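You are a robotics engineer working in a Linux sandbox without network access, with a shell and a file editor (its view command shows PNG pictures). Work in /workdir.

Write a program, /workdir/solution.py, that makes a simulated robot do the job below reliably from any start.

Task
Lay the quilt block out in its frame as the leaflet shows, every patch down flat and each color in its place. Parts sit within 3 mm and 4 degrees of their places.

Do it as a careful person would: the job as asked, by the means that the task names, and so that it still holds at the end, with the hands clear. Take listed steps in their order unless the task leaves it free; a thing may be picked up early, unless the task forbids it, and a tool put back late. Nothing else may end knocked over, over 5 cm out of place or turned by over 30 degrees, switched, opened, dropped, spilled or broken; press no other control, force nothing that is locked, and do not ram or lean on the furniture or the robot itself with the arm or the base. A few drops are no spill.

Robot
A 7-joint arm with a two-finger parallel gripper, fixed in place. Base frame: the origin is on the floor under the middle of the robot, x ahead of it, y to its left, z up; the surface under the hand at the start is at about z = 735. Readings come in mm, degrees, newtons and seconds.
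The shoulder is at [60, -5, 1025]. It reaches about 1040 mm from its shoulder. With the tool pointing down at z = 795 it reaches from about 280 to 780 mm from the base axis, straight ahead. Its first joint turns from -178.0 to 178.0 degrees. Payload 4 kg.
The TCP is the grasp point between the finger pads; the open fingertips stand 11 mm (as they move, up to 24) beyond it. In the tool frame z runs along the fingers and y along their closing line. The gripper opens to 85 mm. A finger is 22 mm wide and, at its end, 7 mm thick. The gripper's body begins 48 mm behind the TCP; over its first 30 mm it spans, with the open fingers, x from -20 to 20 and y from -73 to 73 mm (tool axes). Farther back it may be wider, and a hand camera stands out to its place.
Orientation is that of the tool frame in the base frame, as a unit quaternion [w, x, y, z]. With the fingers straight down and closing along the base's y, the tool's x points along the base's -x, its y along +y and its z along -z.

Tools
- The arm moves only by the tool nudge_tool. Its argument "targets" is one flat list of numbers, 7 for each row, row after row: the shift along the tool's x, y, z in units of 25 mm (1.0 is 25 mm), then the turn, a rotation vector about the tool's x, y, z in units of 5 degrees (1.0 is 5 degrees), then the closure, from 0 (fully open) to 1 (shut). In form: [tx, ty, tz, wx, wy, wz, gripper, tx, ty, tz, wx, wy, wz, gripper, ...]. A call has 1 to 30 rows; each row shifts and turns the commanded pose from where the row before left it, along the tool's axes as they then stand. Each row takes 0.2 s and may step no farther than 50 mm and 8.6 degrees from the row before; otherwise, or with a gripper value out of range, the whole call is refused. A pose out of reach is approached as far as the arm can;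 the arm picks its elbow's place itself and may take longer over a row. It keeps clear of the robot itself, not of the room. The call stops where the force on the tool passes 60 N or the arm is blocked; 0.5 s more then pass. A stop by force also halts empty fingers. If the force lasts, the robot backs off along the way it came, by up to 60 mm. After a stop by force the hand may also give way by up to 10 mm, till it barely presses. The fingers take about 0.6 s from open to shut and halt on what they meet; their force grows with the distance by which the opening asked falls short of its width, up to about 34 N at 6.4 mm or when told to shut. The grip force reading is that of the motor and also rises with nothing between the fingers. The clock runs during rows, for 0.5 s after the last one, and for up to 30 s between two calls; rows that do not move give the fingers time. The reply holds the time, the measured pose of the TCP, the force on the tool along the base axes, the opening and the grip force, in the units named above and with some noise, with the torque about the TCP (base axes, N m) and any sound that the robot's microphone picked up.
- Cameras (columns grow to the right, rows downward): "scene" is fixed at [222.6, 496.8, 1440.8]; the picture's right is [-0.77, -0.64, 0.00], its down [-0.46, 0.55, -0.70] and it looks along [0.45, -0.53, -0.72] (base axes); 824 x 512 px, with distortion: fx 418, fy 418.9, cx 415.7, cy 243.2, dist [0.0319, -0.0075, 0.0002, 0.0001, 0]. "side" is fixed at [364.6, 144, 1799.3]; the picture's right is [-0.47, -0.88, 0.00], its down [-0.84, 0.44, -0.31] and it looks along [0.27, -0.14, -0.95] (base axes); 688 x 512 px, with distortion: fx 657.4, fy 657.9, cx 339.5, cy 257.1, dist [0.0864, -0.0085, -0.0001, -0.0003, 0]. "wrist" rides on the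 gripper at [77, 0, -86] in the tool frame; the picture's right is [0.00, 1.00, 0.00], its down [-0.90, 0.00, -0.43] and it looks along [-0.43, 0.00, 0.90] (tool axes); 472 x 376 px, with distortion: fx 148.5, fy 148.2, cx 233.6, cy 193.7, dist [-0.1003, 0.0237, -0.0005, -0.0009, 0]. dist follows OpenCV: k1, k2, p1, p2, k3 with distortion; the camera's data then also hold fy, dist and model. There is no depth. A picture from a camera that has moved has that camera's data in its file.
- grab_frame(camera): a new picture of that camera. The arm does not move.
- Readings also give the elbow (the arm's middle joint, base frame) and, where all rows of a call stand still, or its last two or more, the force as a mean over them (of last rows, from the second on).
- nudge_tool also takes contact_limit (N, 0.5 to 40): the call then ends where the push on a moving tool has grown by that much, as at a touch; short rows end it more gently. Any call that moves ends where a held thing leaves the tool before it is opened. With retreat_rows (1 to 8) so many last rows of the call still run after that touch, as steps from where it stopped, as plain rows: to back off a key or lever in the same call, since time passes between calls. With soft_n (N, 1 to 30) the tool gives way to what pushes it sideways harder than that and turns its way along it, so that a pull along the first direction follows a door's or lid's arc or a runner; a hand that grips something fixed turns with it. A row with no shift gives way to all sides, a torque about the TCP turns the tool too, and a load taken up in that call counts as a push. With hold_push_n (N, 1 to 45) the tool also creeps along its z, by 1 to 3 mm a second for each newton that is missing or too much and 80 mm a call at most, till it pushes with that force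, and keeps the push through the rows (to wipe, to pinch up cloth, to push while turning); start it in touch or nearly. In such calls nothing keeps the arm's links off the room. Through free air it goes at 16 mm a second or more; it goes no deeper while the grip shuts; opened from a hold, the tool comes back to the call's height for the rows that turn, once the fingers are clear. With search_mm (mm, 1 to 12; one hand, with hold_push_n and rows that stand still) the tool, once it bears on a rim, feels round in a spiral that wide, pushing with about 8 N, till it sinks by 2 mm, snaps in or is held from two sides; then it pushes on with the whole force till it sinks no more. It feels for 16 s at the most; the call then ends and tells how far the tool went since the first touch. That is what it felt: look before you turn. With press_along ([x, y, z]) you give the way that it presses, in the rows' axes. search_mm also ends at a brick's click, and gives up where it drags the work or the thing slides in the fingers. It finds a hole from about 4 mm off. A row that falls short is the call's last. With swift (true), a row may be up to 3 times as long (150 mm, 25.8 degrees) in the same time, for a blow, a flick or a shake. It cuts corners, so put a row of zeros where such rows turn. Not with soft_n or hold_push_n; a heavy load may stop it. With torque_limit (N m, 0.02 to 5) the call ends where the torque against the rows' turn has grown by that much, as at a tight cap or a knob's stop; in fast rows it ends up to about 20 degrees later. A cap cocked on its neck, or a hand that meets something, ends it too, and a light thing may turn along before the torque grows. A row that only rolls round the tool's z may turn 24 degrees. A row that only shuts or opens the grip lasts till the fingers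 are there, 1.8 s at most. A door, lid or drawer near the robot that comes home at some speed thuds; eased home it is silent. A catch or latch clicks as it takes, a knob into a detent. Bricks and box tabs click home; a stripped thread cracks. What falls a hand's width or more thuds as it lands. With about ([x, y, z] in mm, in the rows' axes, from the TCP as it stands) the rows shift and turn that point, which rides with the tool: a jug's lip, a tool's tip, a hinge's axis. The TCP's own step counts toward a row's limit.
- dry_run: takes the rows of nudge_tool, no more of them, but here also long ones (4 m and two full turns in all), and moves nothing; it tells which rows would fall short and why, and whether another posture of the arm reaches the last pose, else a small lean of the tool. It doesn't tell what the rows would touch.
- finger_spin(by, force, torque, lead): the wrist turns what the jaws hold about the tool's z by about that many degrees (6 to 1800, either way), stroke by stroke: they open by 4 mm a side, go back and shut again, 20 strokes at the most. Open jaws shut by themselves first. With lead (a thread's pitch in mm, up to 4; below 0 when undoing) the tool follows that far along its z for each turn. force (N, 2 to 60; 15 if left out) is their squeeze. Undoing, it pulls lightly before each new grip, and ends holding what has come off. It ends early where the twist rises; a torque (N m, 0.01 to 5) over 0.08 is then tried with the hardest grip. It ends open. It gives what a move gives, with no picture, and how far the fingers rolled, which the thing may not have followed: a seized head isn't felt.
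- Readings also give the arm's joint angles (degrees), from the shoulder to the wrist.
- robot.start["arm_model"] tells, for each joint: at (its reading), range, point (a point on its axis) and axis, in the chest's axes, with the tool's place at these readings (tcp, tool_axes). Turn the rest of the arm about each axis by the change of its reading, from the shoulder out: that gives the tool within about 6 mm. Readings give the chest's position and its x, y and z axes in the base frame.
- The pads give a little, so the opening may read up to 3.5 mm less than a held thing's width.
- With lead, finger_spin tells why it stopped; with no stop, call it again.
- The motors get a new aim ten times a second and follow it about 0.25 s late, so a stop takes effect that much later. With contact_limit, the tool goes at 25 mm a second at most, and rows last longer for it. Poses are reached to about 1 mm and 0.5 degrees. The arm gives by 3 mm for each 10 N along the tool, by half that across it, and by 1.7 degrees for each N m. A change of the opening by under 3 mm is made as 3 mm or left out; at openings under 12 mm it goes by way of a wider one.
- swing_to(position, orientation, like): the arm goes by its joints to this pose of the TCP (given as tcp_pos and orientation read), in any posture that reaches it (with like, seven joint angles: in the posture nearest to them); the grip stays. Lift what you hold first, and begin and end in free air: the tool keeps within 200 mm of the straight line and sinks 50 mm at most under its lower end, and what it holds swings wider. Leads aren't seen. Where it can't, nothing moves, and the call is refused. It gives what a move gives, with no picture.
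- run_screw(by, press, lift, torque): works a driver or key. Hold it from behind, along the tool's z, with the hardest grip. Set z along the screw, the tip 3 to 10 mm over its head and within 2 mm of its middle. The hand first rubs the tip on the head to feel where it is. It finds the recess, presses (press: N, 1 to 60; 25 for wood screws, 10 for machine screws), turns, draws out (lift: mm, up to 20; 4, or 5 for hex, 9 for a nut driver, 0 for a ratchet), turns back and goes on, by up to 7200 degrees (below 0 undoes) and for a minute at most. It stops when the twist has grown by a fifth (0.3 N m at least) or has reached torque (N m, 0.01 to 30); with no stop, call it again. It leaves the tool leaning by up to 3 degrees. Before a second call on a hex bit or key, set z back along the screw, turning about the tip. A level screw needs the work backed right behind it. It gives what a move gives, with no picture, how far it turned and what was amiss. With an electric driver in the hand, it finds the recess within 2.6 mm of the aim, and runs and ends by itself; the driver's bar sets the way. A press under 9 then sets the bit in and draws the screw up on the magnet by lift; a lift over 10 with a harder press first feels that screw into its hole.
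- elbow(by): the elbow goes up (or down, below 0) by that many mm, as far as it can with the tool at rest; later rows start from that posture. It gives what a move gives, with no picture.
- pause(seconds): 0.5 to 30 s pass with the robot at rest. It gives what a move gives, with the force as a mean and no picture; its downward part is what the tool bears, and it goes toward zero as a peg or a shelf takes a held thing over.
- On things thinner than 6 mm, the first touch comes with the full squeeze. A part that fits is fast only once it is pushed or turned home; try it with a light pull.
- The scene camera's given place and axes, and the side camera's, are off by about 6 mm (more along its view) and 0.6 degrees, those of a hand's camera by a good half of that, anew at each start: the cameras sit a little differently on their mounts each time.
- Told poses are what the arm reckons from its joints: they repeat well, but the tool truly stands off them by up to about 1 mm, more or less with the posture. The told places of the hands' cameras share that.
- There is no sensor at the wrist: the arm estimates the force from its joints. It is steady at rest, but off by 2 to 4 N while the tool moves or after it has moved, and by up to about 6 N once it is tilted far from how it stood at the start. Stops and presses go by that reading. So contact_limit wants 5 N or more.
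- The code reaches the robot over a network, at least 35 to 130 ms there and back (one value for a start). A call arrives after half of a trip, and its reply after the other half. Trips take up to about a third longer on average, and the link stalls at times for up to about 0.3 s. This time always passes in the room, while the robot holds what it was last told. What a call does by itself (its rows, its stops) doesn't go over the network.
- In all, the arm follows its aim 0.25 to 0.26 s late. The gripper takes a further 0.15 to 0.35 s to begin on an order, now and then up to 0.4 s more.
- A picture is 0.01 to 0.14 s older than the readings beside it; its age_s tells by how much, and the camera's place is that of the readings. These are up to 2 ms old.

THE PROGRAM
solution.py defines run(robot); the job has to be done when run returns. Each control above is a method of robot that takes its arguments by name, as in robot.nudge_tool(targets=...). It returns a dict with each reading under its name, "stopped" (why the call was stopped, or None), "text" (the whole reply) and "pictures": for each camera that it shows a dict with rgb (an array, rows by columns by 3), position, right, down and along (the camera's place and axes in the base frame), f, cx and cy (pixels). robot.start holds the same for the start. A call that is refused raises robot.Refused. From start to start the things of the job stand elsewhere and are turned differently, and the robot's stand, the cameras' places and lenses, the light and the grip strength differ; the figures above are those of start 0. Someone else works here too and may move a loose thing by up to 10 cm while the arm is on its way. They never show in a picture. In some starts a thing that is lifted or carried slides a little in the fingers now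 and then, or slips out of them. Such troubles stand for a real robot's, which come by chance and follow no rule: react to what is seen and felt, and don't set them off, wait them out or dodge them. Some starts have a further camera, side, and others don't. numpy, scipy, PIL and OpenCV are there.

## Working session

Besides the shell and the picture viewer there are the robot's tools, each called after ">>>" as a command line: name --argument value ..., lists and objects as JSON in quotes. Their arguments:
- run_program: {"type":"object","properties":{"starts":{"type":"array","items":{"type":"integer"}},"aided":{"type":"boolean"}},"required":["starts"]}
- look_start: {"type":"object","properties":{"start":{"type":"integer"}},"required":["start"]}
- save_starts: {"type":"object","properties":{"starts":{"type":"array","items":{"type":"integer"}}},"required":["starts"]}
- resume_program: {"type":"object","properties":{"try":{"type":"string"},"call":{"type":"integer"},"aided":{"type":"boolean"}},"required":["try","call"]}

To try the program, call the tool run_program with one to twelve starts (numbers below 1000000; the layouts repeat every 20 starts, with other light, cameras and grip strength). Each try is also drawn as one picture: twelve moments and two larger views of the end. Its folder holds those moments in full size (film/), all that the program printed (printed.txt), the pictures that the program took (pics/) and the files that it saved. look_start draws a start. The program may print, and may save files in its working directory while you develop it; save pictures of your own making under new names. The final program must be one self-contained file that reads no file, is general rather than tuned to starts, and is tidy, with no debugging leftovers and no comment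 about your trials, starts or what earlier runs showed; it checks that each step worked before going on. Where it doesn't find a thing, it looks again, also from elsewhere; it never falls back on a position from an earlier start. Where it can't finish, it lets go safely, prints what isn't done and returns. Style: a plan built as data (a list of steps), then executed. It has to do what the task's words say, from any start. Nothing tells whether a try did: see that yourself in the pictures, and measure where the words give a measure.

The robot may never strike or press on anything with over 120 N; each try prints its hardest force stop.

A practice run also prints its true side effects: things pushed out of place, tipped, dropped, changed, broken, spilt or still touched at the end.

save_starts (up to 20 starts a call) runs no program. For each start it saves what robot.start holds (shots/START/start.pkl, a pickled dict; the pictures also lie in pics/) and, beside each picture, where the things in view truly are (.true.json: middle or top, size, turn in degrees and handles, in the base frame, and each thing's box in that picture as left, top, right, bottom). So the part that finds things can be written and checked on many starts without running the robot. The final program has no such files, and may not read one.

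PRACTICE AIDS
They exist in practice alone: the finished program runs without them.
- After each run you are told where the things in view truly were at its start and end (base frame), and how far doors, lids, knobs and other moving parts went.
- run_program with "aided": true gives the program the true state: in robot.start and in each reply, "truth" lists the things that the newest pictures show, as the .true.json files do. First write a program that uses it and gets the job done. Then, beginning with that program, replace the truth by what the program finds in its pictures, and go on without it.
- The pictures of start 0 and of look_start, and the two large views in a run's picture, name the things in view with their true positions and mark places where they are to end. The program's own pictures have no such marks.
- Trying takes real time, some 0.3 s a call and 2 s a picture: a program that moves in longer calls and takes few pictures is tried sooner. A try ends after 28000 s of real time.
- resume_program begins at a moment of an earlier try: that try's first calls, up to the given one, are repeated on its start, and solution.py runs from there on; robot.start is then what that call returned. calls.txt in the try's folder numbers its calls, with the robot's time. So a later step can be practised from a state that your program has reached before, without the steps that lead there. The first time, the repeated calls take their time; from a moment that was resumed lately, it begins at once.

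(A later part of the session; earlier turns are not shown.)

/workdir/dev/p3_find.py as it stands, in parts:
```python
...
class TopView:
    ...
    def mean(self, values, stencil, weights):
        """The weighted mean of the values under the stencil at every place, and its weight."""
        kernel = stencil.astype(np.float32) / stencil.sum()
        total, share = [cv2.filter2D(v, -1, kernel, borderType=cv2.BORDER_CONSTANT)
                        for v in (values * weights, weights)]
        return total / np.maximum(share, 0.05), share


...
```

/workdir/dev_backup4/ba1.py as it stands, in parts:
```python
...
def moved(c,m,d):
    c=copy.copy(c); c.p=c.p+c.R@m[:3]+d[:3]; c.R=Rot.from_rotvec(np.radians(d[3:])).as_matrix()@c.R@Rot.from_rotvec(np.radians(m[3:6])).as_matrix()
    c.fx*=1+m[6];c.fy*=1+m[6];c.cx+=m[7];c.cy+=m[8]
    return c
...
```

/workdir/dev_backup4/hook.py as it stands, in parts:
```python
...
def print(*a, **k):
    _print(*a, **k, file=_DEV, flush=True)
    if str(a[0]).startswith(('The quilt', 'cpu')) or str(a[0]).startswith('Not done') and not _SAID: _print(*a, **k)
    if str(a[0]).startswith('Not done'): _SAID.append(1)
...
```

>>> run_program --starts '[10,11,12,13,14,15,16,17,18,39]'

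```text
start 10: the program ran to its end; ended at 610 s after 391 calls; force stops 0; side effects: none; picture: runs/016_start10/film.png
truly, at the start (base frame, mm): block frame middle [630.0, 0.0, 754.0], turned -90.0 degrees; large square patch middle [742.0, -360.0, 755.0], turned -86.0 degrees; triangle patch middle [656.0, 316.0, 755.0], turned 2.0 degrees; cream curve patch middle [596.0, 215.0, 755.0], turned -92.0 degrees; navy arch patch middle [745.0, 215.0, 755.0], turned -88.0 degrees; corner square patch middle [750.0, 335.0, 755.0], turned -85.0 degrees; triangle patch middle [535.0, -339.0, 755.0], turned -2.0 degrees; cream curve patch middle [531.0, 215.0, 755.0], turned -87.0 degrees; navy arch patch middle [670.0, 216.0, 755.0], turned -93.0 degrees; corner square patch middle [640.0, -325.0, 755.0], turned -94.0 degrees; triangle patch middle [536.0, 340.0, 755.0], turned -93.0 degrees; cream curve patch middle [596.0, -215.0, 755.0], turned -88.0 degrees; navy arch patch middle [745.0, -214.0, 755.0], turned -92.0 degrees; corner square patch middle [680.0, 395.0, 755.0], turned -96.0 degrees; triangle patch middle [534.0, -390.0, 755.0], turned -178.0 degrees; cream curve patch middle [531.0, -215.0, 755.0], turned -93.0 degrees
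truly, at the end (base frame, mm): block frame middle [564.0, 16.0, 754.0], turned -91.0 degrees; large square patch middle [565.0, 16.0, 769.0], turned -46.0 degrees; triangle patch middle [535.0, 46.0, 769.0], turned 89.0 degrees; cream curve patch middle [564.0, -53.0, 769.0], turned 180.0 degrees; navy arch patch middle [646.0, 16.0, 769.0], turned -91.0 degrees; corner square patch middle [485.0, 97.0, 769.0], turned -91.0 degrees; triangle patch middle [594.0, 46.0, 769.0], turned -1.0 degrees; cream curve patch middle [634.0, 16.0, 769.0], turned -90.0 degrees; navy arch patch middle [564.0, -65.0, 769.0], turned 179.0 degrees; corner square patch middle [484.0, -63.0, 769.0], turned -91.0 degrees; triangle patch middle [594.0, -13.0, 769.0], turned -91.0 degrees; cream curve patch middle [495.0, 17.0, 769.0], turned 90.0 degrees; navy arch patch middle [565.0, 98.0, 769.0], turned 0.0 degrees; corner square patch middle [643.0, -64.0, 769.0], turned -90.0 degrees; triangle patch middle [535.0, -13.0, 769.0], turned 179.0 degrees; cream curve patch middle [565.0, 86.0, 769.0], turned -1.0 degrees
Setback in 'find the frame': the frame's seams are not clear in the pictures
The quilt block is laid out.

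start 11: the program ran to its end; ended at 581 s after 376 calls; force stops 0; side effects: none; picture: runs/016_start11/film.png
truly, at the start (base frame, mm): block frame middle [630.0, 0.0, 754.0], turned -90.0 degrees; large square patch middle [742.0, -360.0, 755.0], turned -86.0 degrees; triangle patch middle [656.0, 316.0, 755.0], turned 2.0 degrees; cream curve patch middle [596.0, 215.0, 755.0], turned -92.0 degrees; navy arch patch middle [745.0, 215.0, 755.0], turned -88.0 degrees; corner square patch middle [750.0, 335.0, 755.0], turned -85.0 degrees; triangle patch middle [535.0, -339.0, 755.0], turned -2.0 degrees; cream curve patch middle [531.0, 215.0, 755.0], turned -87.0 degrees; navy arch patch middle [670.0, 216.0, 755.0], turned -93.0 degrees; corner square patch middle [640.0, -325.0, 755.0], turned -94.0 degrees; triangle patch middle [536.0, 340.0, 755.0], turned -93.0 degrees; cream curve patch middle [596.0, -215.0, 755.0], turned -88.0 degrees; navy arch patch middle [745.0, -214.0, 755.0], turned -92.0 degrees; corner square patch middle [680.0, 395.0, 755.0], turned -96.0 degrees; triangle patch middle [534.0, -390.0, 755.0], turned -178.0 degrees; cream curve patch middle [531.0, -215.0, 755.0], turned -93.0 degrees
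truly, at the end (base frame, mm): block frame middle [630.0, 0.0, 754.0], turned -90.0 degrees; large square patch middle [630.0, -1.0, 769.0], turned -44.0 degrees; triangle patch middle [601.0, 30.0, 769.0], turned 90.0 degrees; cream curve patch middle [630.0, -70.0, 769.0], turned -180.0 degrees; navy arch patch middle [712.0, 0.0, 769.0], turned -90.0 degrees; corner square patch middle [551.0, 80.0, 769.0], turned -90.0 degrees; triangle patch middle [660.0, 29.0, 769.0], turned 1.0 degrees; cream curve patch middle [700.0, 0.0, 769.0], turned -90.0 degrees; navy arch patch middle [630.0, -82.0, 769.0], turned -180.0 degrees; corner square patch middle [710.0, 80.0, 769.0], turned -89.0 degrees; triangle patch middle [660.0, -30.0, 769.0], turned -90.0 degrees; cream curve patch middle [561.0, 0.0, 769.0], turned 90.0 degrees; navy arch patch middle [630.0, 82.0, 769.0], turned 0.0 degrees; corner square patch middle [710.0, -80.0, 769.0], turned -180.0 degrees; triangle patch middle [601.0, -30.0, 769.0], turned -179.0 degrees; cream curve patch middle [630.0, 70.0, 769.0], turned 0.0 degrees
Setback in 'lay the right cream curve': stopped in row 4: the held thing left the tool; the commanded pose is now the measured one
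The quilt block is laid out.

start 12: the program ran to its end; ended at 573 s after 361 calls; force stops 0; side effects: none; picture: runs/016_start12/film.png
truly, at the start (base frame, mm): block frame middle [630.0, 0.0, 754.0], turned -90.0 degrees; large square patch middle [742.0, -360.0, 755.0], turned -86.0 degrees; triangle patch middle [656.0, 316.0, 755.0], turned 2.0 degrees; cream curve patch middle [596.0, 215.0, 755.0], turned -92.0 degrees; navy arch patch middle [745.0, 215.0, 755.0], turned -88.0 degrees; corner square patch middle [750.0, 335.0, 755.0], turned -85.0 degrees; triangle patch middle [535.0, -339.0, 755.0], turned -2.0 degrees; cream curve patch middle [531.0, 215.0, 755.0], turned -87.0 degrees; navy arch patch middle [670.0, 216.0, 755.0], turned -93.0 degrees; corner square patch middle [640.0, -325.0, 755.0], turned -94.0 degrees; triangle patch middle [536.0, 340.0, 755.0], turned -93.0 degrees; cream curve patch middle [596.0, -215.0, 755.0], turned -88.0 degrees; navy arch patch middle [745.0, -214.0, 755.0], turned -92.0 degrees; corner square patch middle [680.0, 395.0, 755.0], turned -96.0 degrees; triangle patch middle [534.0, -390.0, 755.0], turned -178.0 degrees; cream curve patch middle [531.0, -215.0, 755.0], turned -93.0 degrees
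truly, at the end (base frame, mm): block frame middle [630.0, 0.0, 754.0], turned -90.0 degrees; large square patch middle [629.0, -1.0, 769.0], turned -44.0 degrees; triangle patch middle [600.0, 29.0, 769.0], turned 90.0 degrees; cream curve patch middle [560.0, 0.0, 769.0], turned 90.0 degrees; navy arch patch middle [712.0, 0.0, 769.0], turned -90.0 degrees; corner square patch middle [550.0, 80.0, 769.0], turned -90.0 degrees; triangle patch middle [660.0, 29.0, 769.0], turned -1.0 degrees; cream curve patch middle [630.0, -69.0, 769.0], turned 180.0 degrees; navy arch patch middle [630.0, -81.0, 769.0], turned -180.0 degrees; corner square patch middle [550.0, -80.0, 769.0], turned -90.0 degrees; triangle patch middle [659.0, -29.0, 769.0], turned -89.0 degrees; cream curve patch middle [629.0, 70.0, 769.0], turned 0.0 degrees; navy arch patch middle [630.0, 82.0, 769.0], turned 0.0 degrees; corner square patch middle [710.0, -80.0, 769.0], turned -180.0 degrees; triangle patch middle [601.0, -30.0, 769.0], turned 180.0 degrees; cream curve patch middle [700.0, 0.0, 769.0], turned -90.0 degrees
The quilt block is laid out.

start 13: the program ran to its end; ended at 695 s after 423 calls; force stops 0; side effects: none; picture: runs/016_start13/film.png
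truly, at the start (base frame, mm): block frame middle [630.0, 0.0, 754.0], turned -90.0 degrees; large square patch middle [742.0, -360.0, 755.0], turned -86.0 degrees; triangle patch middle [656.0, 316.0, 755.0], turned 2.0 degrees; cream curve patch middle [596.0, 215.0, 755.0], turned -92.0 degrees; navy arch patch middle [745.0, 215.0, 755.0], turned -88.0 degrees; corner square patch middle [750.0, 335.0, 755.0], turned -85.0 degrees; triangle patch middle [535.0, -339.0, 755.0], turned -2.0 degrees; cream curve patch middle [531.0, 215.0, 755.0], turned -87.0 degrees; navy arch patch middle [670.0, 216.0, 755.0], turned -93.0 degrees; corner square patch middle [640.0, -325.0, 755.0], turned -94.0 degrees; triangle patch middle [536.0, 340.0, 755.0], turned -93.0 degrees; cream curve patch middle [596.0, -215.0, 755.0], turned -88.0 degrees; navy arch patch middle [745.0, -214.0, 755.0], turned -92.0 degrees; corner square patch middle [680.0, 395.0, 755.0], turned -96.0 degrees; triangle patch middle [534.0, -390.0, 755.0], turned -178.0 degrees; cream curve patch middle [531.0, -215.0, 755.0], turned -93.0 degrees
truly, at the end (base frame, mm): block frame middle [687.0, 9.0, 754.0], turned -90.0 degrees; large square patch middle [687.0, 10.0, 769.0], turned -46.0 degrees; triangle patch middle [658.0, 39.0, 769.0], turned 90.0 degrees; cream curve patch middle [688.0, -60.0, 769.0], turned -179.0 degrees; navy arch patch middle [769.0, 9.0, 769.0], turned -90.0 degrees; corner square patch middle [607.0, 89.0, 769.0], turned -90.0 degrees; triangle patch middle [717.0, 39.0, 769.0], turned 0.0 degrees; cream curve patch middle [757.0, 9.0, 769.0], turned -90.0 degrees; navy arch patch middle [687.0, -72.0, 769.0], turned 180.0 degrees; corner square patch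 middle [607.0, -70.0, 769.0], turned -90.0 degrees; triangle patch middle [716.0, -20.0, 769.0], turned -89.0 degrees; cream curve patch middle [618.0, 10.0, 769.0], turned 90.0 degrees; navy arch patch middle [688.0, 91.0, 769.0], turned 0.0 degrees; corner square patch middle [767.0, -70.0, 769.0], turned -90.0 degrees; triangle patch middle [658.0, -21.0, 769.0], turned -180.0 degrees; cream curve patch middle [687.0, 79.0, 769.0], turned 0.0 degrees
Setback in 'find the frame': the frame's seams are not clear in the pictures
Setback in 'lay the near left pink corner square': stopped in row 14: the held thing left the tool; the commanded pose is now the measured one
Setback in 'lay the near left teal triangle': stopped in row 10: the held thing left the tool; the commanded pose is now the measured one
The quilt block is laid out.

start 14: the program ran to its end; ended at 616 s after 376 calls; force stops 0; side effects: none; picture: runs/016_start14/film.png
truly, at the start (base frame, mm): block frame middle [630.0, 0.0, 754.0], turned -90.0 degrees; large square patch middle [742.0, -360.0, 755.0], turned -86.0 degrees; triangle patch middle [656.0, 316.0, 755.0], turned 2.0 degrees; cream curve patch middle [596.0, 215.0, 755.0], turned -92.0 degrees; navy arch patch middle [745.0, 215.0, 755.0], turned -88.0 degrees; corner square patch middle [750.0, 335.0, 755.0], turned -85.0 degrees; triangle patch middle [535.0, -339.0, 755.0], turned -2.0 degrees; cream curve patch middle [531.0, 215.0, 755.0], turned -87.0 degrees; navy arch patch middle [670.0, 216.0, 755.0], turned -93.0 degrees; corner square patch middle [640.0, -325.0, 755.0], turned -94.0 degrees; triangle patch middle [536.0, 340.0, 755.0], turned -93.0 degrees; cream curve patch middle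 [596.0, -215.0, 755.0], turned -88.0 degrees; navy arch patch middle [745.0, -214.0, 755.0], turned -92.0 degrees; corner square patch middle [680.0, 395.0, 755.0], turned -96.0 degrees; triangle patch middle [534.0, -390.0, 755.0], turned -178.0 degrees; cream curve patch middle [531.0, -215.0, 755.0], turned -93.0 degrees
truly, at the end (base frame, mm): block frame middle [630.0, 0.0, 754.0], turned -90.0 degrees; large square patch middle [631.0, 1.0, 769.0], turned -45.0 degrees; triangle patch middle [600.0, 30.0, 769.0], turned 90.0 degrees; cream curve patch middle [560.0, 1.0, 769.0], turned 90.0 degrees; navy arch patch middle [630.0, -81.0, 769.0], turned -180.0 degrees; corner square patch middle [550.0, 80.0, 769.0], turned -90.0 degrees; triangle patch middle [659.0, 30.0, 769.0], turned 0.0 degrees; cream curve patch middle [630.0, -69.0, 769.0], turned -180.0 degrees; navy arch patch middle [548.0, 1.0, 769.0], turned 90.0 degrees; corner square patch middle [550.0, -80.0, 769.0], turned -90.0 degrees; triangle patch middle [659.0, -29.0, 769.0], turned -90.0 degrees; cream curve patch middle [630.0, 70.0, 769.0], turned 0.0 degrees; navy arch patch middle [711.0, 1.0, 769.0], turned -90.0 degrees; corner square patch middle [710.0, -79.0, 769.0], turned -180.0 degrees; triangle patch middle [601.0, -29.0, 769.0], turned 180.0 degrees; cream curve patch middle [699.0, 1.0, 769.0], turned -90.0 degrees
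Setback in 'lay the right cream curve': stopped in row 5: the held thing left the tool; the commanded pose is now the measured one
The quilt block is laid out.

start 15: the program ran to its end; ended at 610 s after 395 calls; force stops 0; side effects: none; picture: runs/016_start15/film.png
truly, at the start (base frame, mm): block frame middle [630.0, 0.0, 754.0], turned -90.0 degrees; large square patch middle [742.0, -360.0, 755.0], turned -86.0 degrees; triangle patch middle [656.0, 316.0, 755.0], turned 2.0 degrees; cream curve patch middle [596.0, 215.0, 755.0], turned -92.0 degrees; navy arch patch middle [745.0, 215.0, 755.0], turned -88.0 degrees; corner square patch middle [750.0, 335.0, 755.0], turned -85.0 degrees; triangle patch middle [535.0, -339.0, 755.0], turned -2.0 degrees; cream curve patch middle [531.0, 215.0, 755.0], turned -87.0 degrees; navy arch patch middle [670.0, 216.0, 755.0], turned -93.0 degrees; corner square patch middle [640.0, -325.0, 755.0], turned -94.0 degrees; triangle patch middle [536.0, 340.0, 755.0], turned -93.0 degrees; cream curve patch middle [596.0, -215.0, 755.0], turned -88.0 degrees; navy arch patch middle [745.0, -214.0, 755.0], turned -92.0 degrees; corner square patch middle [680.0, 395.0, 755.0], turned -96.0 degrees; triangle patch middle [534.0, -390.0, 755.0], turned -178.0 degrees; cream curve patch middle [531.0, -215.0, 755.0], turned -93.0 degrees
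truly, at the end (base frame, mm): block frame middle [631.0, 0.0, 754.0], turned -90.0 degrees; large square patch middle [632.0, 0.0, 769.0], turned -45.0 degrees; triangle patch middle [602.0, 30.0, 769.0], turned 90.0 degrees; cream curve patch middle [631.0, -69.0, 769.0], turned 180.0 degrees; navy arch patch middle [713.0, 0.0, 769.0], turned -90.0 degrees; corner square patch middle [552.0, 80.0, 769.0], turned -90.0 degrees; triangle patch middle [661.0, 30.0, 769.0], turned 0.0 degrees; cream curve patch middle [701.0, 1.0, 769.0], turned -90.0 degrees; navy arch patch middle [631.0, -81.0, 769.0], turned 180.0 degrees; corner square patch middle [551.0, -80.0, 769.0], turned -90.0 degrees; triangle patch middle [661.0, -30.0, 769.0], turned -90.0 degrees; cream curve patch middle [562.0, 1.0, 769.0], turned 89.0 degrees; navy arch patch middle [632.0, 82.0, 769.0], turned 0.0 degrees; corner square patch middle [711.0, -80.0, 769.0], turned -90.0 degrees; triangle patch middle [602.0, -29.0, 769.0], turned 180.0 degrees; cream curve patch middle [632.0, 70.0, 769.0], turned 0.0 degrees
The quilt block is laid out.

start 16: the program ran to its end; ended at 568 s after 361 calls; force stops 0; side effects: none; picture: runs/016_start16/film.png
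truly, at the start (base frame, mm): block frame middle [630.0, 0.0, 754.0], turned -90.0 degrees; large square patch middle [742.0, -360.0, 755.0], turned -86.0 degrees; triangle patch middle [656.0, 316.0, 755.0], turned 2.0 degrees; cream curve patch middle [596.0, 215.0, 755.0], turned -92.0 degrees; navy arch patch middle [745.0, 215.0, 755.0], turned -88.0 degrees; corner square patch middle [750.0, 335.0, 755.0], turned -85.0 degrees; triangle patch middle [535.0, -339.0, 755.0], turned -2.0 degrees; cream curve patch middle [531.0, 215.0, 755.0], turned -87.0 degrees; navy arch patch middle [670.0, 216.0, 755.0], turned -93.0 degrees; corner square patch middle [640.0, -325.0, 755.0], turned -94.0 degrees; triangle patch middle [536.0, 340.0, 755.0], turned -93.0 degrees; cream curve patch middle [596.0, -215.0, 755.0], turned -88.0 degrees; navy arch patch middle [745.0, -214.0, 755.0], turned -92.0 degrees; corner square patch middle [680.0, 395.0, 755.0], turned -96.0 degrees; triangle patch middle [534.0, -390.0, 755.0], turned -178.0 degrees; cream curve patch middle [531.0, -215.0, 755.0], turned -93.0 degrees
truly, at the end (base frame, mm): block frame middle [630.0, 0.0, 754.0], turned -90.0 degrees; large square patch middle [631.0, -1.0, 769.0], turned -45.0 degrees; triangle patch middle [601.0, 30.0, 769.0], turned 90.0 degrees; cream curve patch middle [630.0, -70.0, 769.0], turned -180.0 degrees; navy arch patch middle [712.0, 0.0, 769.0], turned -90.0 degrees; corner square patch middle [550.0, 80.0, 769.0], turned -90.0 degrees; triangle patch middle [660.0, 29.0, 769.0], turned 0.0 degrees; cream curve patch middle [699.0, 0.0, 769.0], turned -90.0 degrees; navy arch patch middle [630.0, -82.0, 769.0], turned -180.0 degrees; corner square patch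 middle [550.0, -80.0, 769.0], turned -90.0 degrees; triangle patch middle [660.0, -30.0, 769.0], turned -90.0 degrees; cream curve patch middle [560.0, 0.0, 769.0], turned 90.0 degrees; navy arch patch middle [630.0, 82.0, 769.0], turned 0.0 degrees; corner square patch middle [710.0, -80.0, 769.0], turned -180.0 degrees; triangle patch middle [600.0, -30.0, 769.0], turned -180.0 degrees; cream curve patch middle [629.0, 70.0, 769.0], turned 0.0 degrees
The quilt block is laid out.

start 17: the program ran to its end; ended at 655 s after 436 calls; force stops 0; side effects: none; picture: runs/016_start17/film.png
truly, at the start (base frame, mm): block frame middle [630.0, 0.0, 754.0], turned -90.0 degrees; large square patch middle [742.0, -360.0, 755.0], turned -86.0 degrees; triangle patch middle [656.0, 316.0, 755.0], turned 2.0 degrees; cream curve patch middle [596.0, 215.0, 755.0], turned -92.0 degrees; navy arch patch middle [745.0, 215.0, 755.0], turned -88.0 degrees; corner square patch middle [750.0, 335.0, 755.0], turned -85.0 degrees; triangle patch middle [535.0, -339.0, 755.0], turned -2.0 degrees; cream curve patch middle [531.0, 215.0, 755.0], turned -87.0 degrees; navy arch patch middle [670.0, 216.0, 755.0], turned -93.0 degrees; corner square patch middle [640.0, -325.0, 755.0], turned -94.0 degrees; triangle patch middle [536.0, 340.0, 755.0], turned -93.0 degrees; cream curve patch middle [596.0, -215.0, 755.0], turned -88.0 degrees; navy arch patch middle [745.0, -214.0, 755.0], turned -92.0 degrees; corner square patch middle [680.0, 395.0, 755.0], turned -96.0 degrees; triangle patch middle [534.0, -390.0, 755.0], turned -178.0 degrees; cream curve patch middle [531.0, -215.0, 755.0], turned -93.0 degrees
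truly, at the end (base frame, mm): block frame middle [631.0, 0.0, 754.0], turned -90.0 degrees; large square patch middle [631.0, -1.0, 769.0], turned -44.0 degrees; triangle patch middle [601.0, 29.0, 769.0], turned 89.0 degrees; cream curve patch middle [630.0, -69.0, 769.0], turned 180.0 degrees; navy arch patch middle [713.0, 0.0, 769.0], turned -90.0 degrees; corner square patch middle [551.0, 81.0, 769.0], turned -90.0 degrees; triangle patch middle [661.0, 29.0, 769.0], turned 0.0 degrees; cream curve patch middle [701.0, 0.0, 769.0], turned -90.0 degrees; navy arch patch middle [549.0, 0.0, 769.0], turned 90.0 degrees; corner square patch middle [551.0, -79.0, 769.0], turned -90.0 degrees; triangle patch middle [660.0, -29.0, 769.0], turned -90.0 degrees; cream curve patch middle [561.0, 1.0, 769.0], turned 89.0 degrees; navy arch patch middle [630.0, 82.0, 769.0], turned 0.0 degrees; corner square patch middle [710.0, -80.0, 769.0], turned -90.0 degrees; triangle patch middle [601.0, -29.0, 769.0], turned 179.0 degrees; cream curve patch middle [631.0, 69.0, 769.0], turned 0.0 degrees
Setback in 'lay the left navy arch': stopped in row 7: the held thing left the tool; the commanded pose is now the measured one
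Setback in 'lay the near navy arch': stopped in row 7: the held thing left the tool; the commanded pose is now the measured one
The quilt block is laid out.

start 18: the program ran to its end; ended at 597 s after 376 calls; force stops 0; side effects: none; picture: runs/016_start18/film.png
truly, at the start (base frame, mm): block frame middle [630.0, 0.0, 754.0], turned -90.0 degrees; large square patch middle [742.0, -360.0, 755.0], turned -86.0 degrees; triangle patch middle [656.0, 316.0, 755.0], turned 2.0 degrees; cream curve patch middle [596.0, 215.0, 755.0], turned -92.0 degrees; navy arch patch middle [745.0, 215.0, 755.0], turned -88.0 degrees; corner square patch middle [750.0, 335.0, 755.0], turned -85.0 degrees; triangle patch middle [535.0, -339.0, 755.0], turned -2.0 degrees; cream curve patch middle [531.0, 215.0, 755.0], turned -87.0 degrees; navy arch patch middle [670.0, 216.0, 755.0], turned -93.0 degrees; corner square patch middle [640.0, -325.0, 755.0], turned -94.0 degrees; triangle patch middle [536.0, 340.0, 755.0], turned -93.0 degrees; cream curve patch middle [596.0, -215.0, 755.0], turned -88.0 degrees; navy arch patch middle [745.0, -214.0, 755.0], turned -92.0 degrees; corner square patch middle [680.0, 395.0, 755.0], turned -96.0 degrees; triangle patch middle [534.0, -390.0, 755.0], turned -178.0 degrees; cream curve patch middle [531.0, -215.0, 755.0], turned -93.0 degrees
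truly, at the end (base frame, mm): block frame middle [630.0, 0.0, 754.0], turned -90.0 degrees; large square patch middle [629.0, 0.0, 769.0], turned -45.0 degrees; triangle patch middle [601.0, 30.0, 769.0], turned 91.0 degrees; cream curve patch middle [629.0, -70.0, 769.0], turned 180.0 degrees; navy arch patch middle [712.0, 0.0, 769.0], turned -90.0 degrees; corner square patch middle [550.0, 80.0, 769.0], turned -90.0 degrees; triangle patch middle [660.0, 29.0, 769.0], turned 0.0 degrees; cream curve patch middle [700.0, 0.0, 769.0], turned -90.0 degrees; navy arch patch middle [629.0, -82.0, 769.0], turned -180.0 degrees; corner square patch middle [550.0, -80.0, 769.0], turned -90.0 degrees; triangle patch middle [659.0, -29.0, 769.0], turned -90.0 degrees; cream curve patch middle [561.0, -1.0, 769.0], turned 91.0 degrees; navy arch patch middle [630.0, 82.0, 769.0], turned 0.0 degrees; corner square patch middle [710.0, -80.0, 769.0], turned -180.0 degrees; triangle patch middle [601.0, -29.0, 769.0], turned -180.0 degrees; cream curve patch middle [631.0, 70.0, 769.0], turned 0.0 degrees
The quilt block is laid out.

start 39: the program ran to its end; ended at 660 s after 421 calls; force stops 0; side effects: none; picture: runs/016_start39/film.png
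truly, at the start (base frame, mm): block frame middle [630.0, 0.0, 754.0], turned -90.0 degrees; large square patch middle [742.0, -360.0, 755.0], turned -86.0 degrees; triangle patch middle [656.0, 316.0, 755.0], turned 2.0 degrees; cream curve patch middle [596.0, 215.0, 755.0], turned -92.0 degrees; navy arch patch middle [745.0, 215.0, 755.0], turned -88.0 degrees; corner square patch middle [750.0, 335.0, 755.0], turned -85.0 degrees; triangle patch middle [535.0, -339.0, 755.0], turned -2.0 degrees; cream curve patch middle [531.0, 215.0, 755.0], turned -87.0 degrees; navy arch patch middle [670.0, 216.0, 755.0], turned -93.0 degrees; corner square patch middle [640.0, -325.0, 755.0], turned -94.0 degrees; triangle patch middle [536.0, 340.0, 755.0], turned -93.0 degrees; cream curve patch middle [596.0, -215.0, 755.0], turned -88.0 degrees; navy arch patch middle [745.0, -214.0, 755.0], turned -92.0 degrees; corner square patch middle [680.0, 395.0, 755.0], turned -96.0 degrees; triangle patch middle [534.0, -390.0, 755.0], turned -178.0 degrees; cream curve patch middle [531.0, -215.0, 755.0], turned -93.0 degrees
truly, at the end (base frame, mm): block frame middle [630.0, 1.0, 754.0], turned -90.0 degrees; large square patch middle [631.0, 1.0, 769.0], turned -45.0 degrees; triangle patch middle [601.0, 30.0, 769.0], turned 90.0 degrees; cream curve patch middle [630.0, -69.0, 769.0], turned 180.0 degrees; navy arch patch middle [712.0, 1.0, 769.0], turned -90.0 degrees; corner square patch middle [550.0, 81.0, 769.0], turned -90.0 degrees; triangle patch middle [660.0, 30.0, 769.0], turned 0.0 degrees; cream curve patch middle [700.0, 1.0, 769.0], turned -90.0 degrees; navy arch patch middle [631.0, -81.0, 769.0], turned 180.0 degrees; corner square patch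 middle [550.0, -79.0, 769.0], turned -90.0 degrees; triangle patch middle [660.0, -29.0, 769.0], turned -90.0 degrees; cream curve patch middle [561.0, 0.0, 769.0], turned 90.0 degrees; navy arch patch middle [630.0, 82.0, 769.0], turned 0.0 degrees; corner square patch middle [710.0, -79.0, 769.0], turned 180.0 degrees; triangle patch middle [601.0, -28.0, 769.0], turned -180.0 degrees; cream curve patch middle [630.0, 70.0, 769.0], turned 0.0 degrees
The quilt block is laid out.
```

```bash
cd /workdir; ls runs/016_start10 runs/016_start10/film; ls runs/016_start10/pics | head -20; ls runs/016_start10/pics | tail -4; python3 - <<'E'
import glob,cv2,numpy as np
ims=[]
for s in [10,11,12,13,14,15,16,17,18,39]:
    f=sorted(glob.glob(f'runs/016_start{s}/pics/*wrist.png'))[-1]
    im=cv2.imread(f); h,w=im.shape[:2]
    c=im[int(h*0.02):int(h*0.62), int(w*0.25):int(w*0.75)]
    c=cv2.resize(c,(380,364),interpolation=cv2.INTER_CUBIC)
    cv2.putText(c,str(s),(5,22),0,0.8,(0,255,255),2); ims.append(c)
ims+= [np.zeros_like(ims[0])]*2
cv2.imwrite('v/ends.png',np.vstack([np.hstack(ims[i:i+4]) for i in (0,4,8)]))
E
```

```text
runs/016_start10:
calls.txt
film
film.png
pics
printed.txt
solution.py

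runs/016_start10/film:
00_0s.png
01_28s.png
02_61s.png
03_90s.png
04_115s.png
05_149s.png
06_203s.png
07_254s.png
08_313s.png
09_392s.png
10_512s.png
11_610s.png
000_scene.json
000_scene.png
000_side.json
000_side.png
000_wrist.json
000_wrist.png
005_wrist.json
005_wrist.png
008_wrist.json
008_wrist.png
010_wrist.json
010_wrist.png
013_wrist.json
013_wrist.png
015_wrist.json
015_wrist.png
018_wrist.json
018_wrist.png
024_wrist.json
024_wrist.png
432_wrist.json
432_wrist.png
434_wrist.json
434_wrist.png
```

View /workdir/v/ends.png

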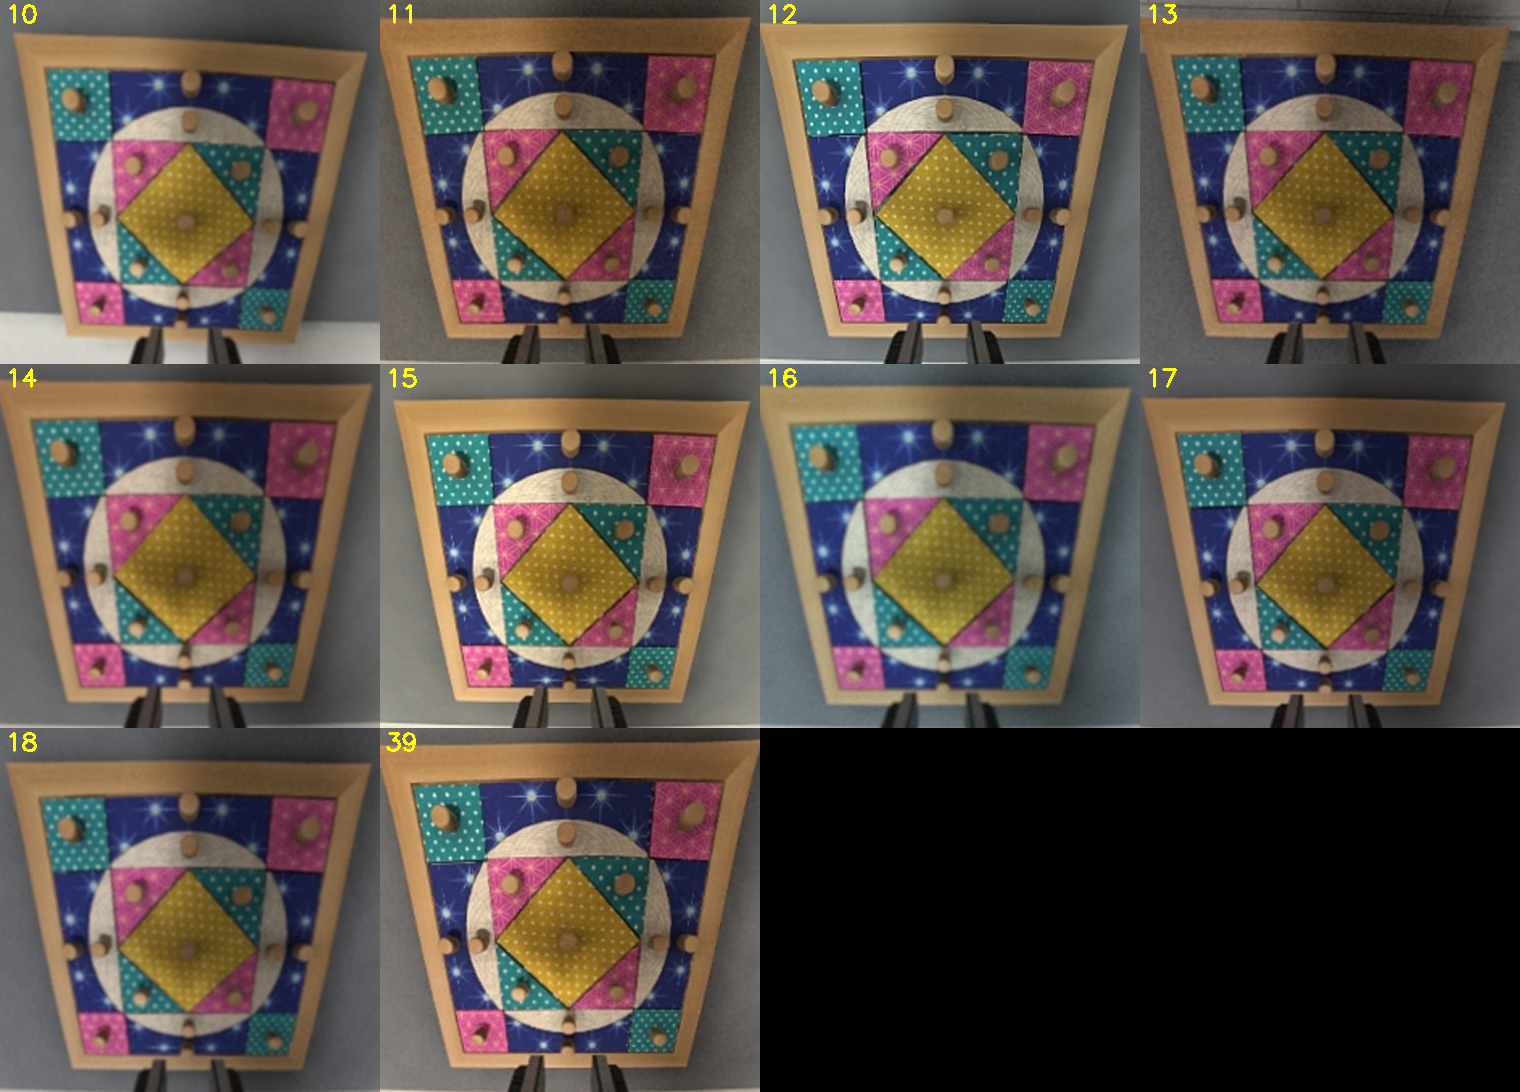

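```bash
cd /workdir; python3 - <<'E'
import glob,cv2,numpy as np
ims=[]
for s in [10,11,12,13,14,15,16,17,18,39]:
    fs=sorted(glob.glob(f'runs/016_start{s}/pics/*wrist.png'))
    im=cv2.imread(fs[1]); 
    c=cv2.resize(im,(472,376)); cv2.putText(c,str(s),(5,22),0,0.8,(0,255,255),2); ims.append(c)
ims+= [np.zeros_like(ims[0])]*2
cv2.imwrite('v/first.png',np.vstack([np.hstack(ims[i:i+4]) for i in (0,4,8)]))
rows=[]
for s in (10,13):
    fs=sorted(glob.glob(f'runs/016_start{s}/pics/*wrist.png'))[1:9]
    r=[]
    for f in fs:
        c=cv2.resize(cv2.imread(f),(378,300)); cv2.putText(c,f'{s} '+f[-13:-10],(5,22),0,0.7,(0,255,255),2); r.append(c)
    rows+=[np.hstack(r[:4]),np.hstack(r[4:])]
cv2.imwrite('v/moved.png',np.vstack(rows))
E
head -22 runs/016_start10/calls.txt
```

```text
1 7.7 s swing_to
2 9.3 s nudge_tool
3 10.7 s nudge_tool
4 10.7 s grab_frame
5 14.2 s nudge_tool
6 14.3 s grab_frame
7 18.1 s nudge_tool
8 18.1 s grab_frame
9 21.5 s nudge_tool
10 21.5 s grab_frame
11 24.9 s nudge_tool
12 25.0 s grab_frame
13 28.4 s nudge_tool
14 28.4 s grab_frame
15 30.6 s nudge_tool
16 31.4 s nudge_tool
17 32.1 s nudge_tool
18 36.1 s nudge_tool
19 36.2 s grab_frame
20 39.6 s nudge_tool
21 39.7 s grab_frame
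22 43.5 s nudge_tool
```

View /workdir/v/moved.png

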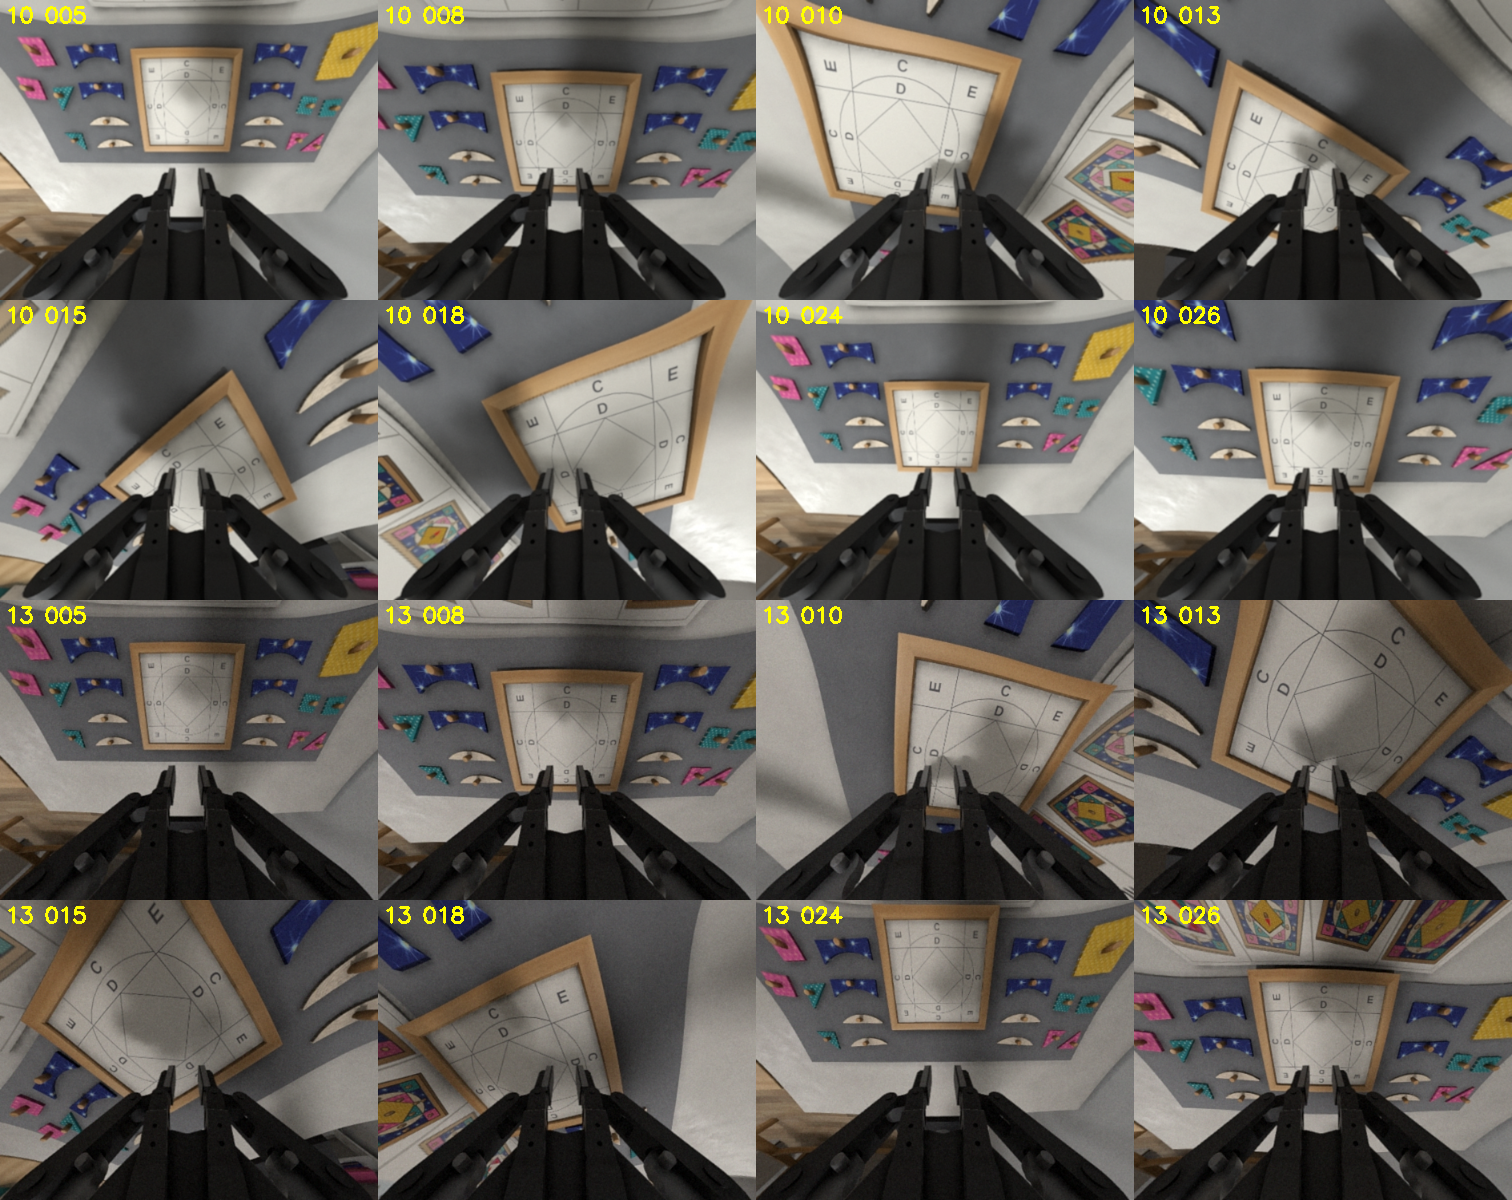

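```bash
cd /workdir; python3 - <<'E'
import glob,cv2,json,numpy as np
def proj(c,P):
    R=np.array([c['right'],c['down'],c['along']]); L=(P-np.array(c['position']))@R.T
    x,y=L[...,0]/L[...,2],L[...,1]/L[...,2]; k=c.get('dist',[0]*5); r=x*x+y*y; q=1+k[0]*r+k[1]*r*r
    return np.stack([x*q*c['f']+c['cx'],y*q*c.get('fy',c['f'])+c['cy']],-1).astype(np.float32)
ims=[]
u,v=np.meshgrid(np.linspace(230,-230,500),np.linspace(300,-20,350))
P=np.stack([815+v*0.42,u,738+v*0.91],-1)
for s in [10,11,12,13,14,15,16,17,18,39]:
    best=None
    for f in glob.glob(f'runs/016_start{s}/pics/*.json'):
        c=json.load(open(f)); im=None
        p=proj(c,P[::20,::20]); R=(P[::20,::20]-np.array(c['position']))@np.array(c['along'])
        w,h=2*c['cx'],2*c['cy']
        ok=((p[...,0]>0)&(p[...,0]<w)&(p[...,1]>0)&(p[...,1]<h*(0.55 if 'wrist' in f else 1))&(R>30))
        area=np.abs(np.diff(p[...,0],axis=1)[:-1]*np.diff(p[...,1],axis=0)[:,:-1]-np.diff(p[...,1],axis=1)[:-1]*np.diff(p[...,0],axis=0)[:,:-1])
        sc=ok.mean()**4*np.median(area)
        if '000_' in f and (best is None or sc>best[0]): best=(sc,f,c)
    _,f,c=best; im=cv2.imread(f[:-4]+'png'); o=cv2.remap(im,proj(c,P),None,cv2.INTER_CUBIC)
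    cv2.putText(o,f'{s} {f.split("_")[-1][:-5]}',(5,22),0,0.7,(0,0,255),2); ims.append(o)
ims+= [np.zeros_like(ims[0])]*2
cv2.imwrite('v/leaf.png',np.vstack([np.hstack(ims[i:i+3]) for i in (0,3,6,9)]))
E
```

```text
<stdin>:16: RuntimeWarning: overflow encountered in multiply
<stdin>:16: RuntimeWarning: invalid value encountered in subtract
```

View /workdir/v/leaf.png

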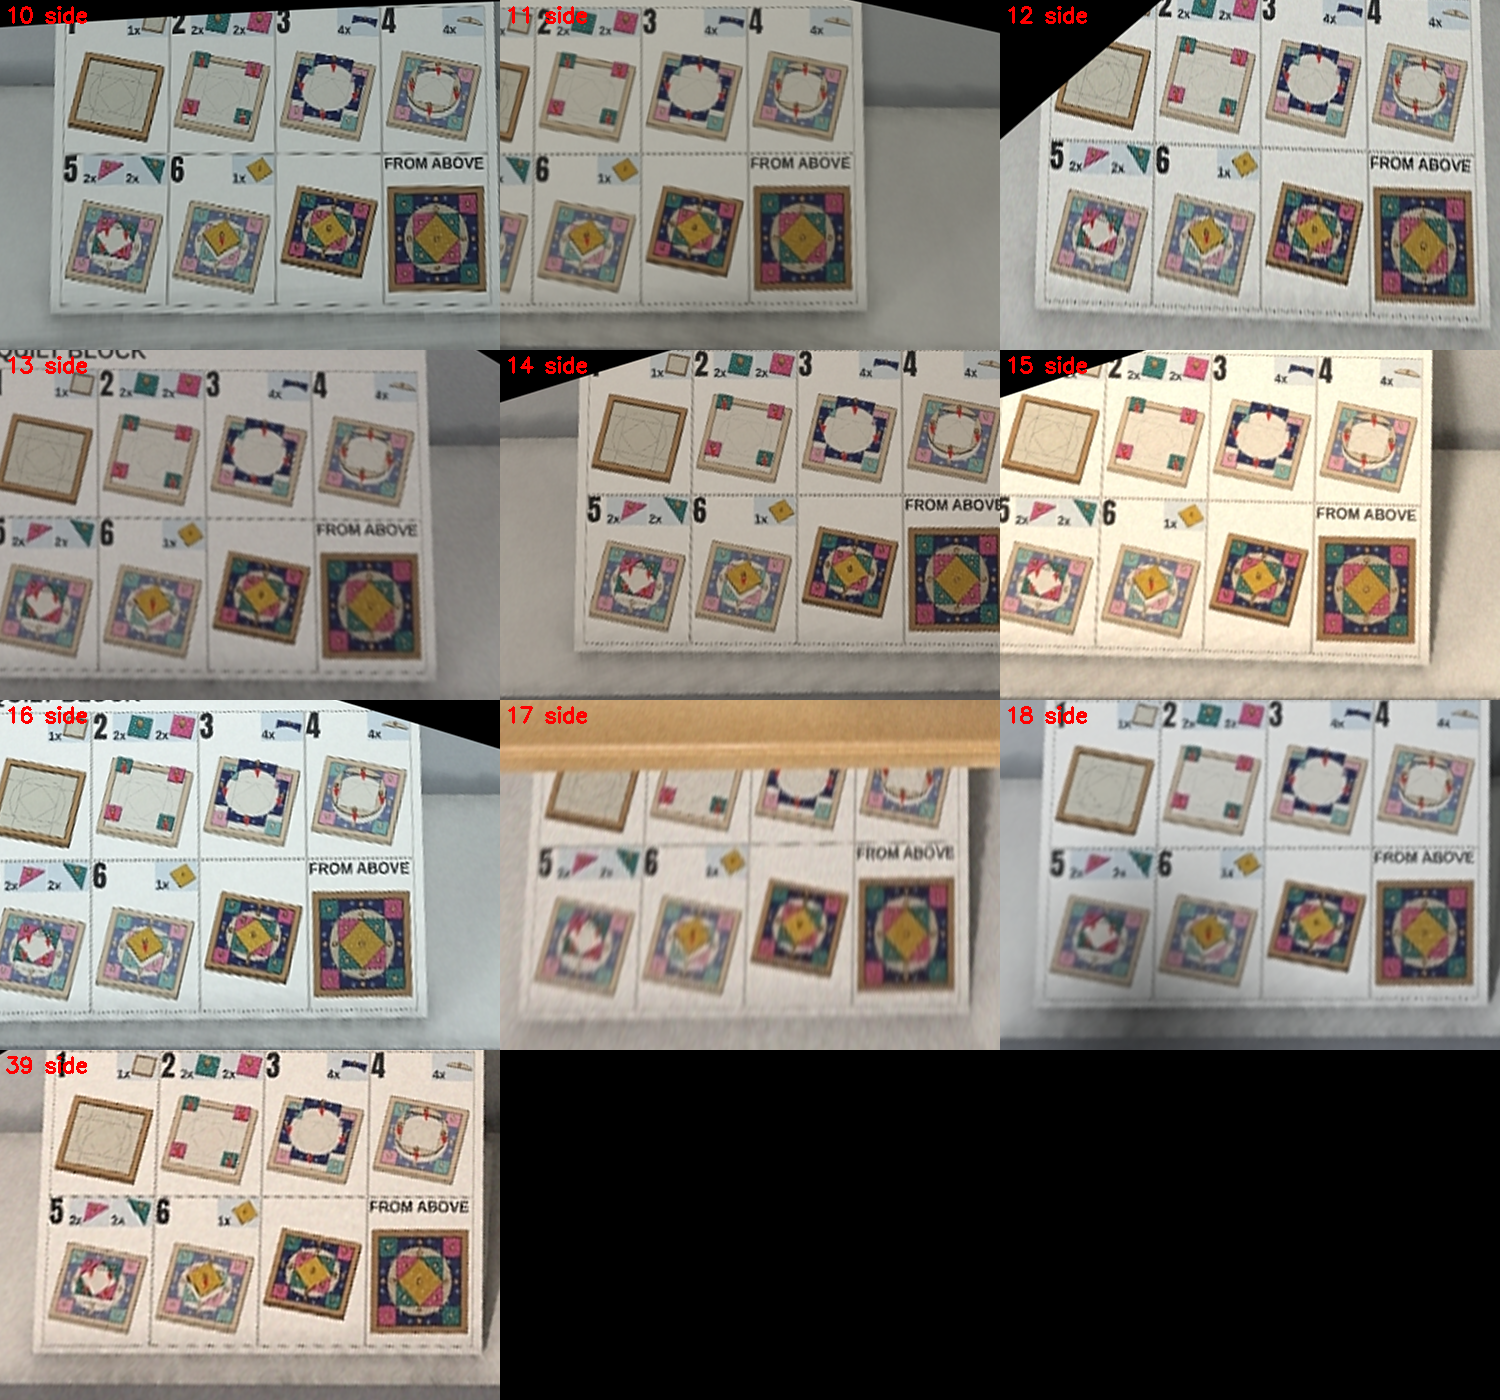

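```bash
cd /workdir; python3 - <<'E'
import numpy as np
# frame, then: square, (triangle, curve, arch, corner) x3, triangle, curve  -- x y turn, from the run's report
D={10:"564 16 -91;565 16 -46;535 46 89;564 -53 180;646 16 -91;485 97 -91;594 46 -1;634 16 -90;564 -65 179;484 -63 -91;594 -13 -91;495 17 90;565 98 0;643 -64 -90;535 -13 179;565 86 -1",
11:"630 0 -90;630 -1 -44;601 30 90;630 -70 -180;712 0 -90;551 80 -90;660 29 1;700 0 -90;630 -82 -180;710 80 -89;660 -30 -90;561 0 90;630 82 0;710 -80 -180;601 -30 -179;630 70 0",
12:"630 0 -90;629 -1 -44;600 29 90;560 0 90;712 0 -90;550 80 -90;660 29 -1;630 -69 180;630 -81 -180;550 -80 -90;659 -29 -89;629 70 0;630 82 0;710 -80 -180;601 -30 180;700 0 -90",
13:"687 9 -90;687 10 -46;658 39 90;688 -60 -179;769 9 -90;607 89 -90;717 39 0;757 9 -90;687 -72 180;607 -70 -90;716 -20 -89;618 10 90;688 91 0;767 -70 -90;658 -21 -180;687 79 0",
14:"630 0 -90;631 1 -45;600 30 90;560 1 90;630 -81 -180;550 80 -90;659 30 0;630 -69 -180;548 1 90;550 -80 -90;659 -29 -90;630 70 0;711 1 -90;710 -79 -180;601 -29 180;699 1 -90",
15:"631 0 -90;632 0 -45;602 30 90;631 -69 180;713 0 -90;552 80 -90;661 30 0;701 1 -90;631 -81 180;551 -80 -90;661 -30 -90;562 1 89;632 82 0;711 -80 -90;602 -29 180;632 70 0",
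16:"630 0 -90;631 -1 -45;601 30 90;630 -70 -180;712 0 -90;550 80 -90;660 29 0;699 0 -90;630 -82 -180;550 -80 -90;660 -30 -90;560 0 90;630 82 0;710 -80 -180;600 -30 -180;629 70 0",
17:"631 0 -90;631 -1 -44;601 29 89;630 -69 180;713 0 -90;551 81 -90;661 29 0;701 0 -90;549 0 90;551 -79 -90;660 -29 -90;561 1 89;630 82 0;710 -80 -90;601 -29 179;631 69 0",
18:"630 0 -90;629 0 -45;601 30 91;629 -70 180;712 0 -90;550 80 -90;660 29 0;700 0 -90;629 -82 -180;550 -80 -90;659 -29 -90;561 -1 91;630 82 0;710 -80 -180;601 -29 -180;631 70 0",
39:"630 1 -90;631 1 -45;601 30 90;630 -69 180;712 1 -90;550 81 -90;660 30 0;700 1 -90;631 -81 180;550 -79 -90;660 -29 -90;561 0 90;630 82 0;710 -79 180;601 -28 -180;630 70 0"}
nom=[(0,0)]+[(28.5,28.5),(68.5,0),(80.3,0),(79,79)]*3+[(28.5,28.5),(68.5,0)]
for s,t in D.items():
    A=np.array([r.split() for r in t.split(';')],float); F=A[0]; d=[];a=[]
    for i,(p,n) in enumerate(zip(A[1:],nom)):
        z=complex(*(p[:2]-F[:2]))*np.exp(-1j*np.radians(F[2]+90))
        d.append(min(abs(z-complex(*n)*1j**k) for k in range(4))); a.append(abs((p[2]-F[2]-45*(i==0)+45)%90-45))
    print(s,'worst %.1f mm, mean %.1f, worst turn %.0f'%(max(d),np.mean(d),max(a)))
E
cmp solution.py runs/016_start10/solution.py && echo same file; cat runs/016_start*/printed.txt | grep -c "left the tool"
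```

```text
10 worst 2.2 mm, mean 1.5, worst turn 1
11 worst 2.1 mm, mean 1.5, worst turn 1
12 worst 1.8 mm, mean 1.4, worst turn 1
13 worst 2.1 mm, mean 1.3, worst turn 1
14 worst 2.1 mm, mean 1.3, worst turn 0
15 worst 2.1 mm, mean 1.4, worst turn 1
16 worst 2.1 mm, mean 1.6, worst turn 0
17 worst 2.2 mm, mean 1.4, worst turn 1
18 worst 2.0 mm, mean 1.4, worst turn 1
39 worst 2.1 mm, mean 1.3, worst turn 0
same file
6
```

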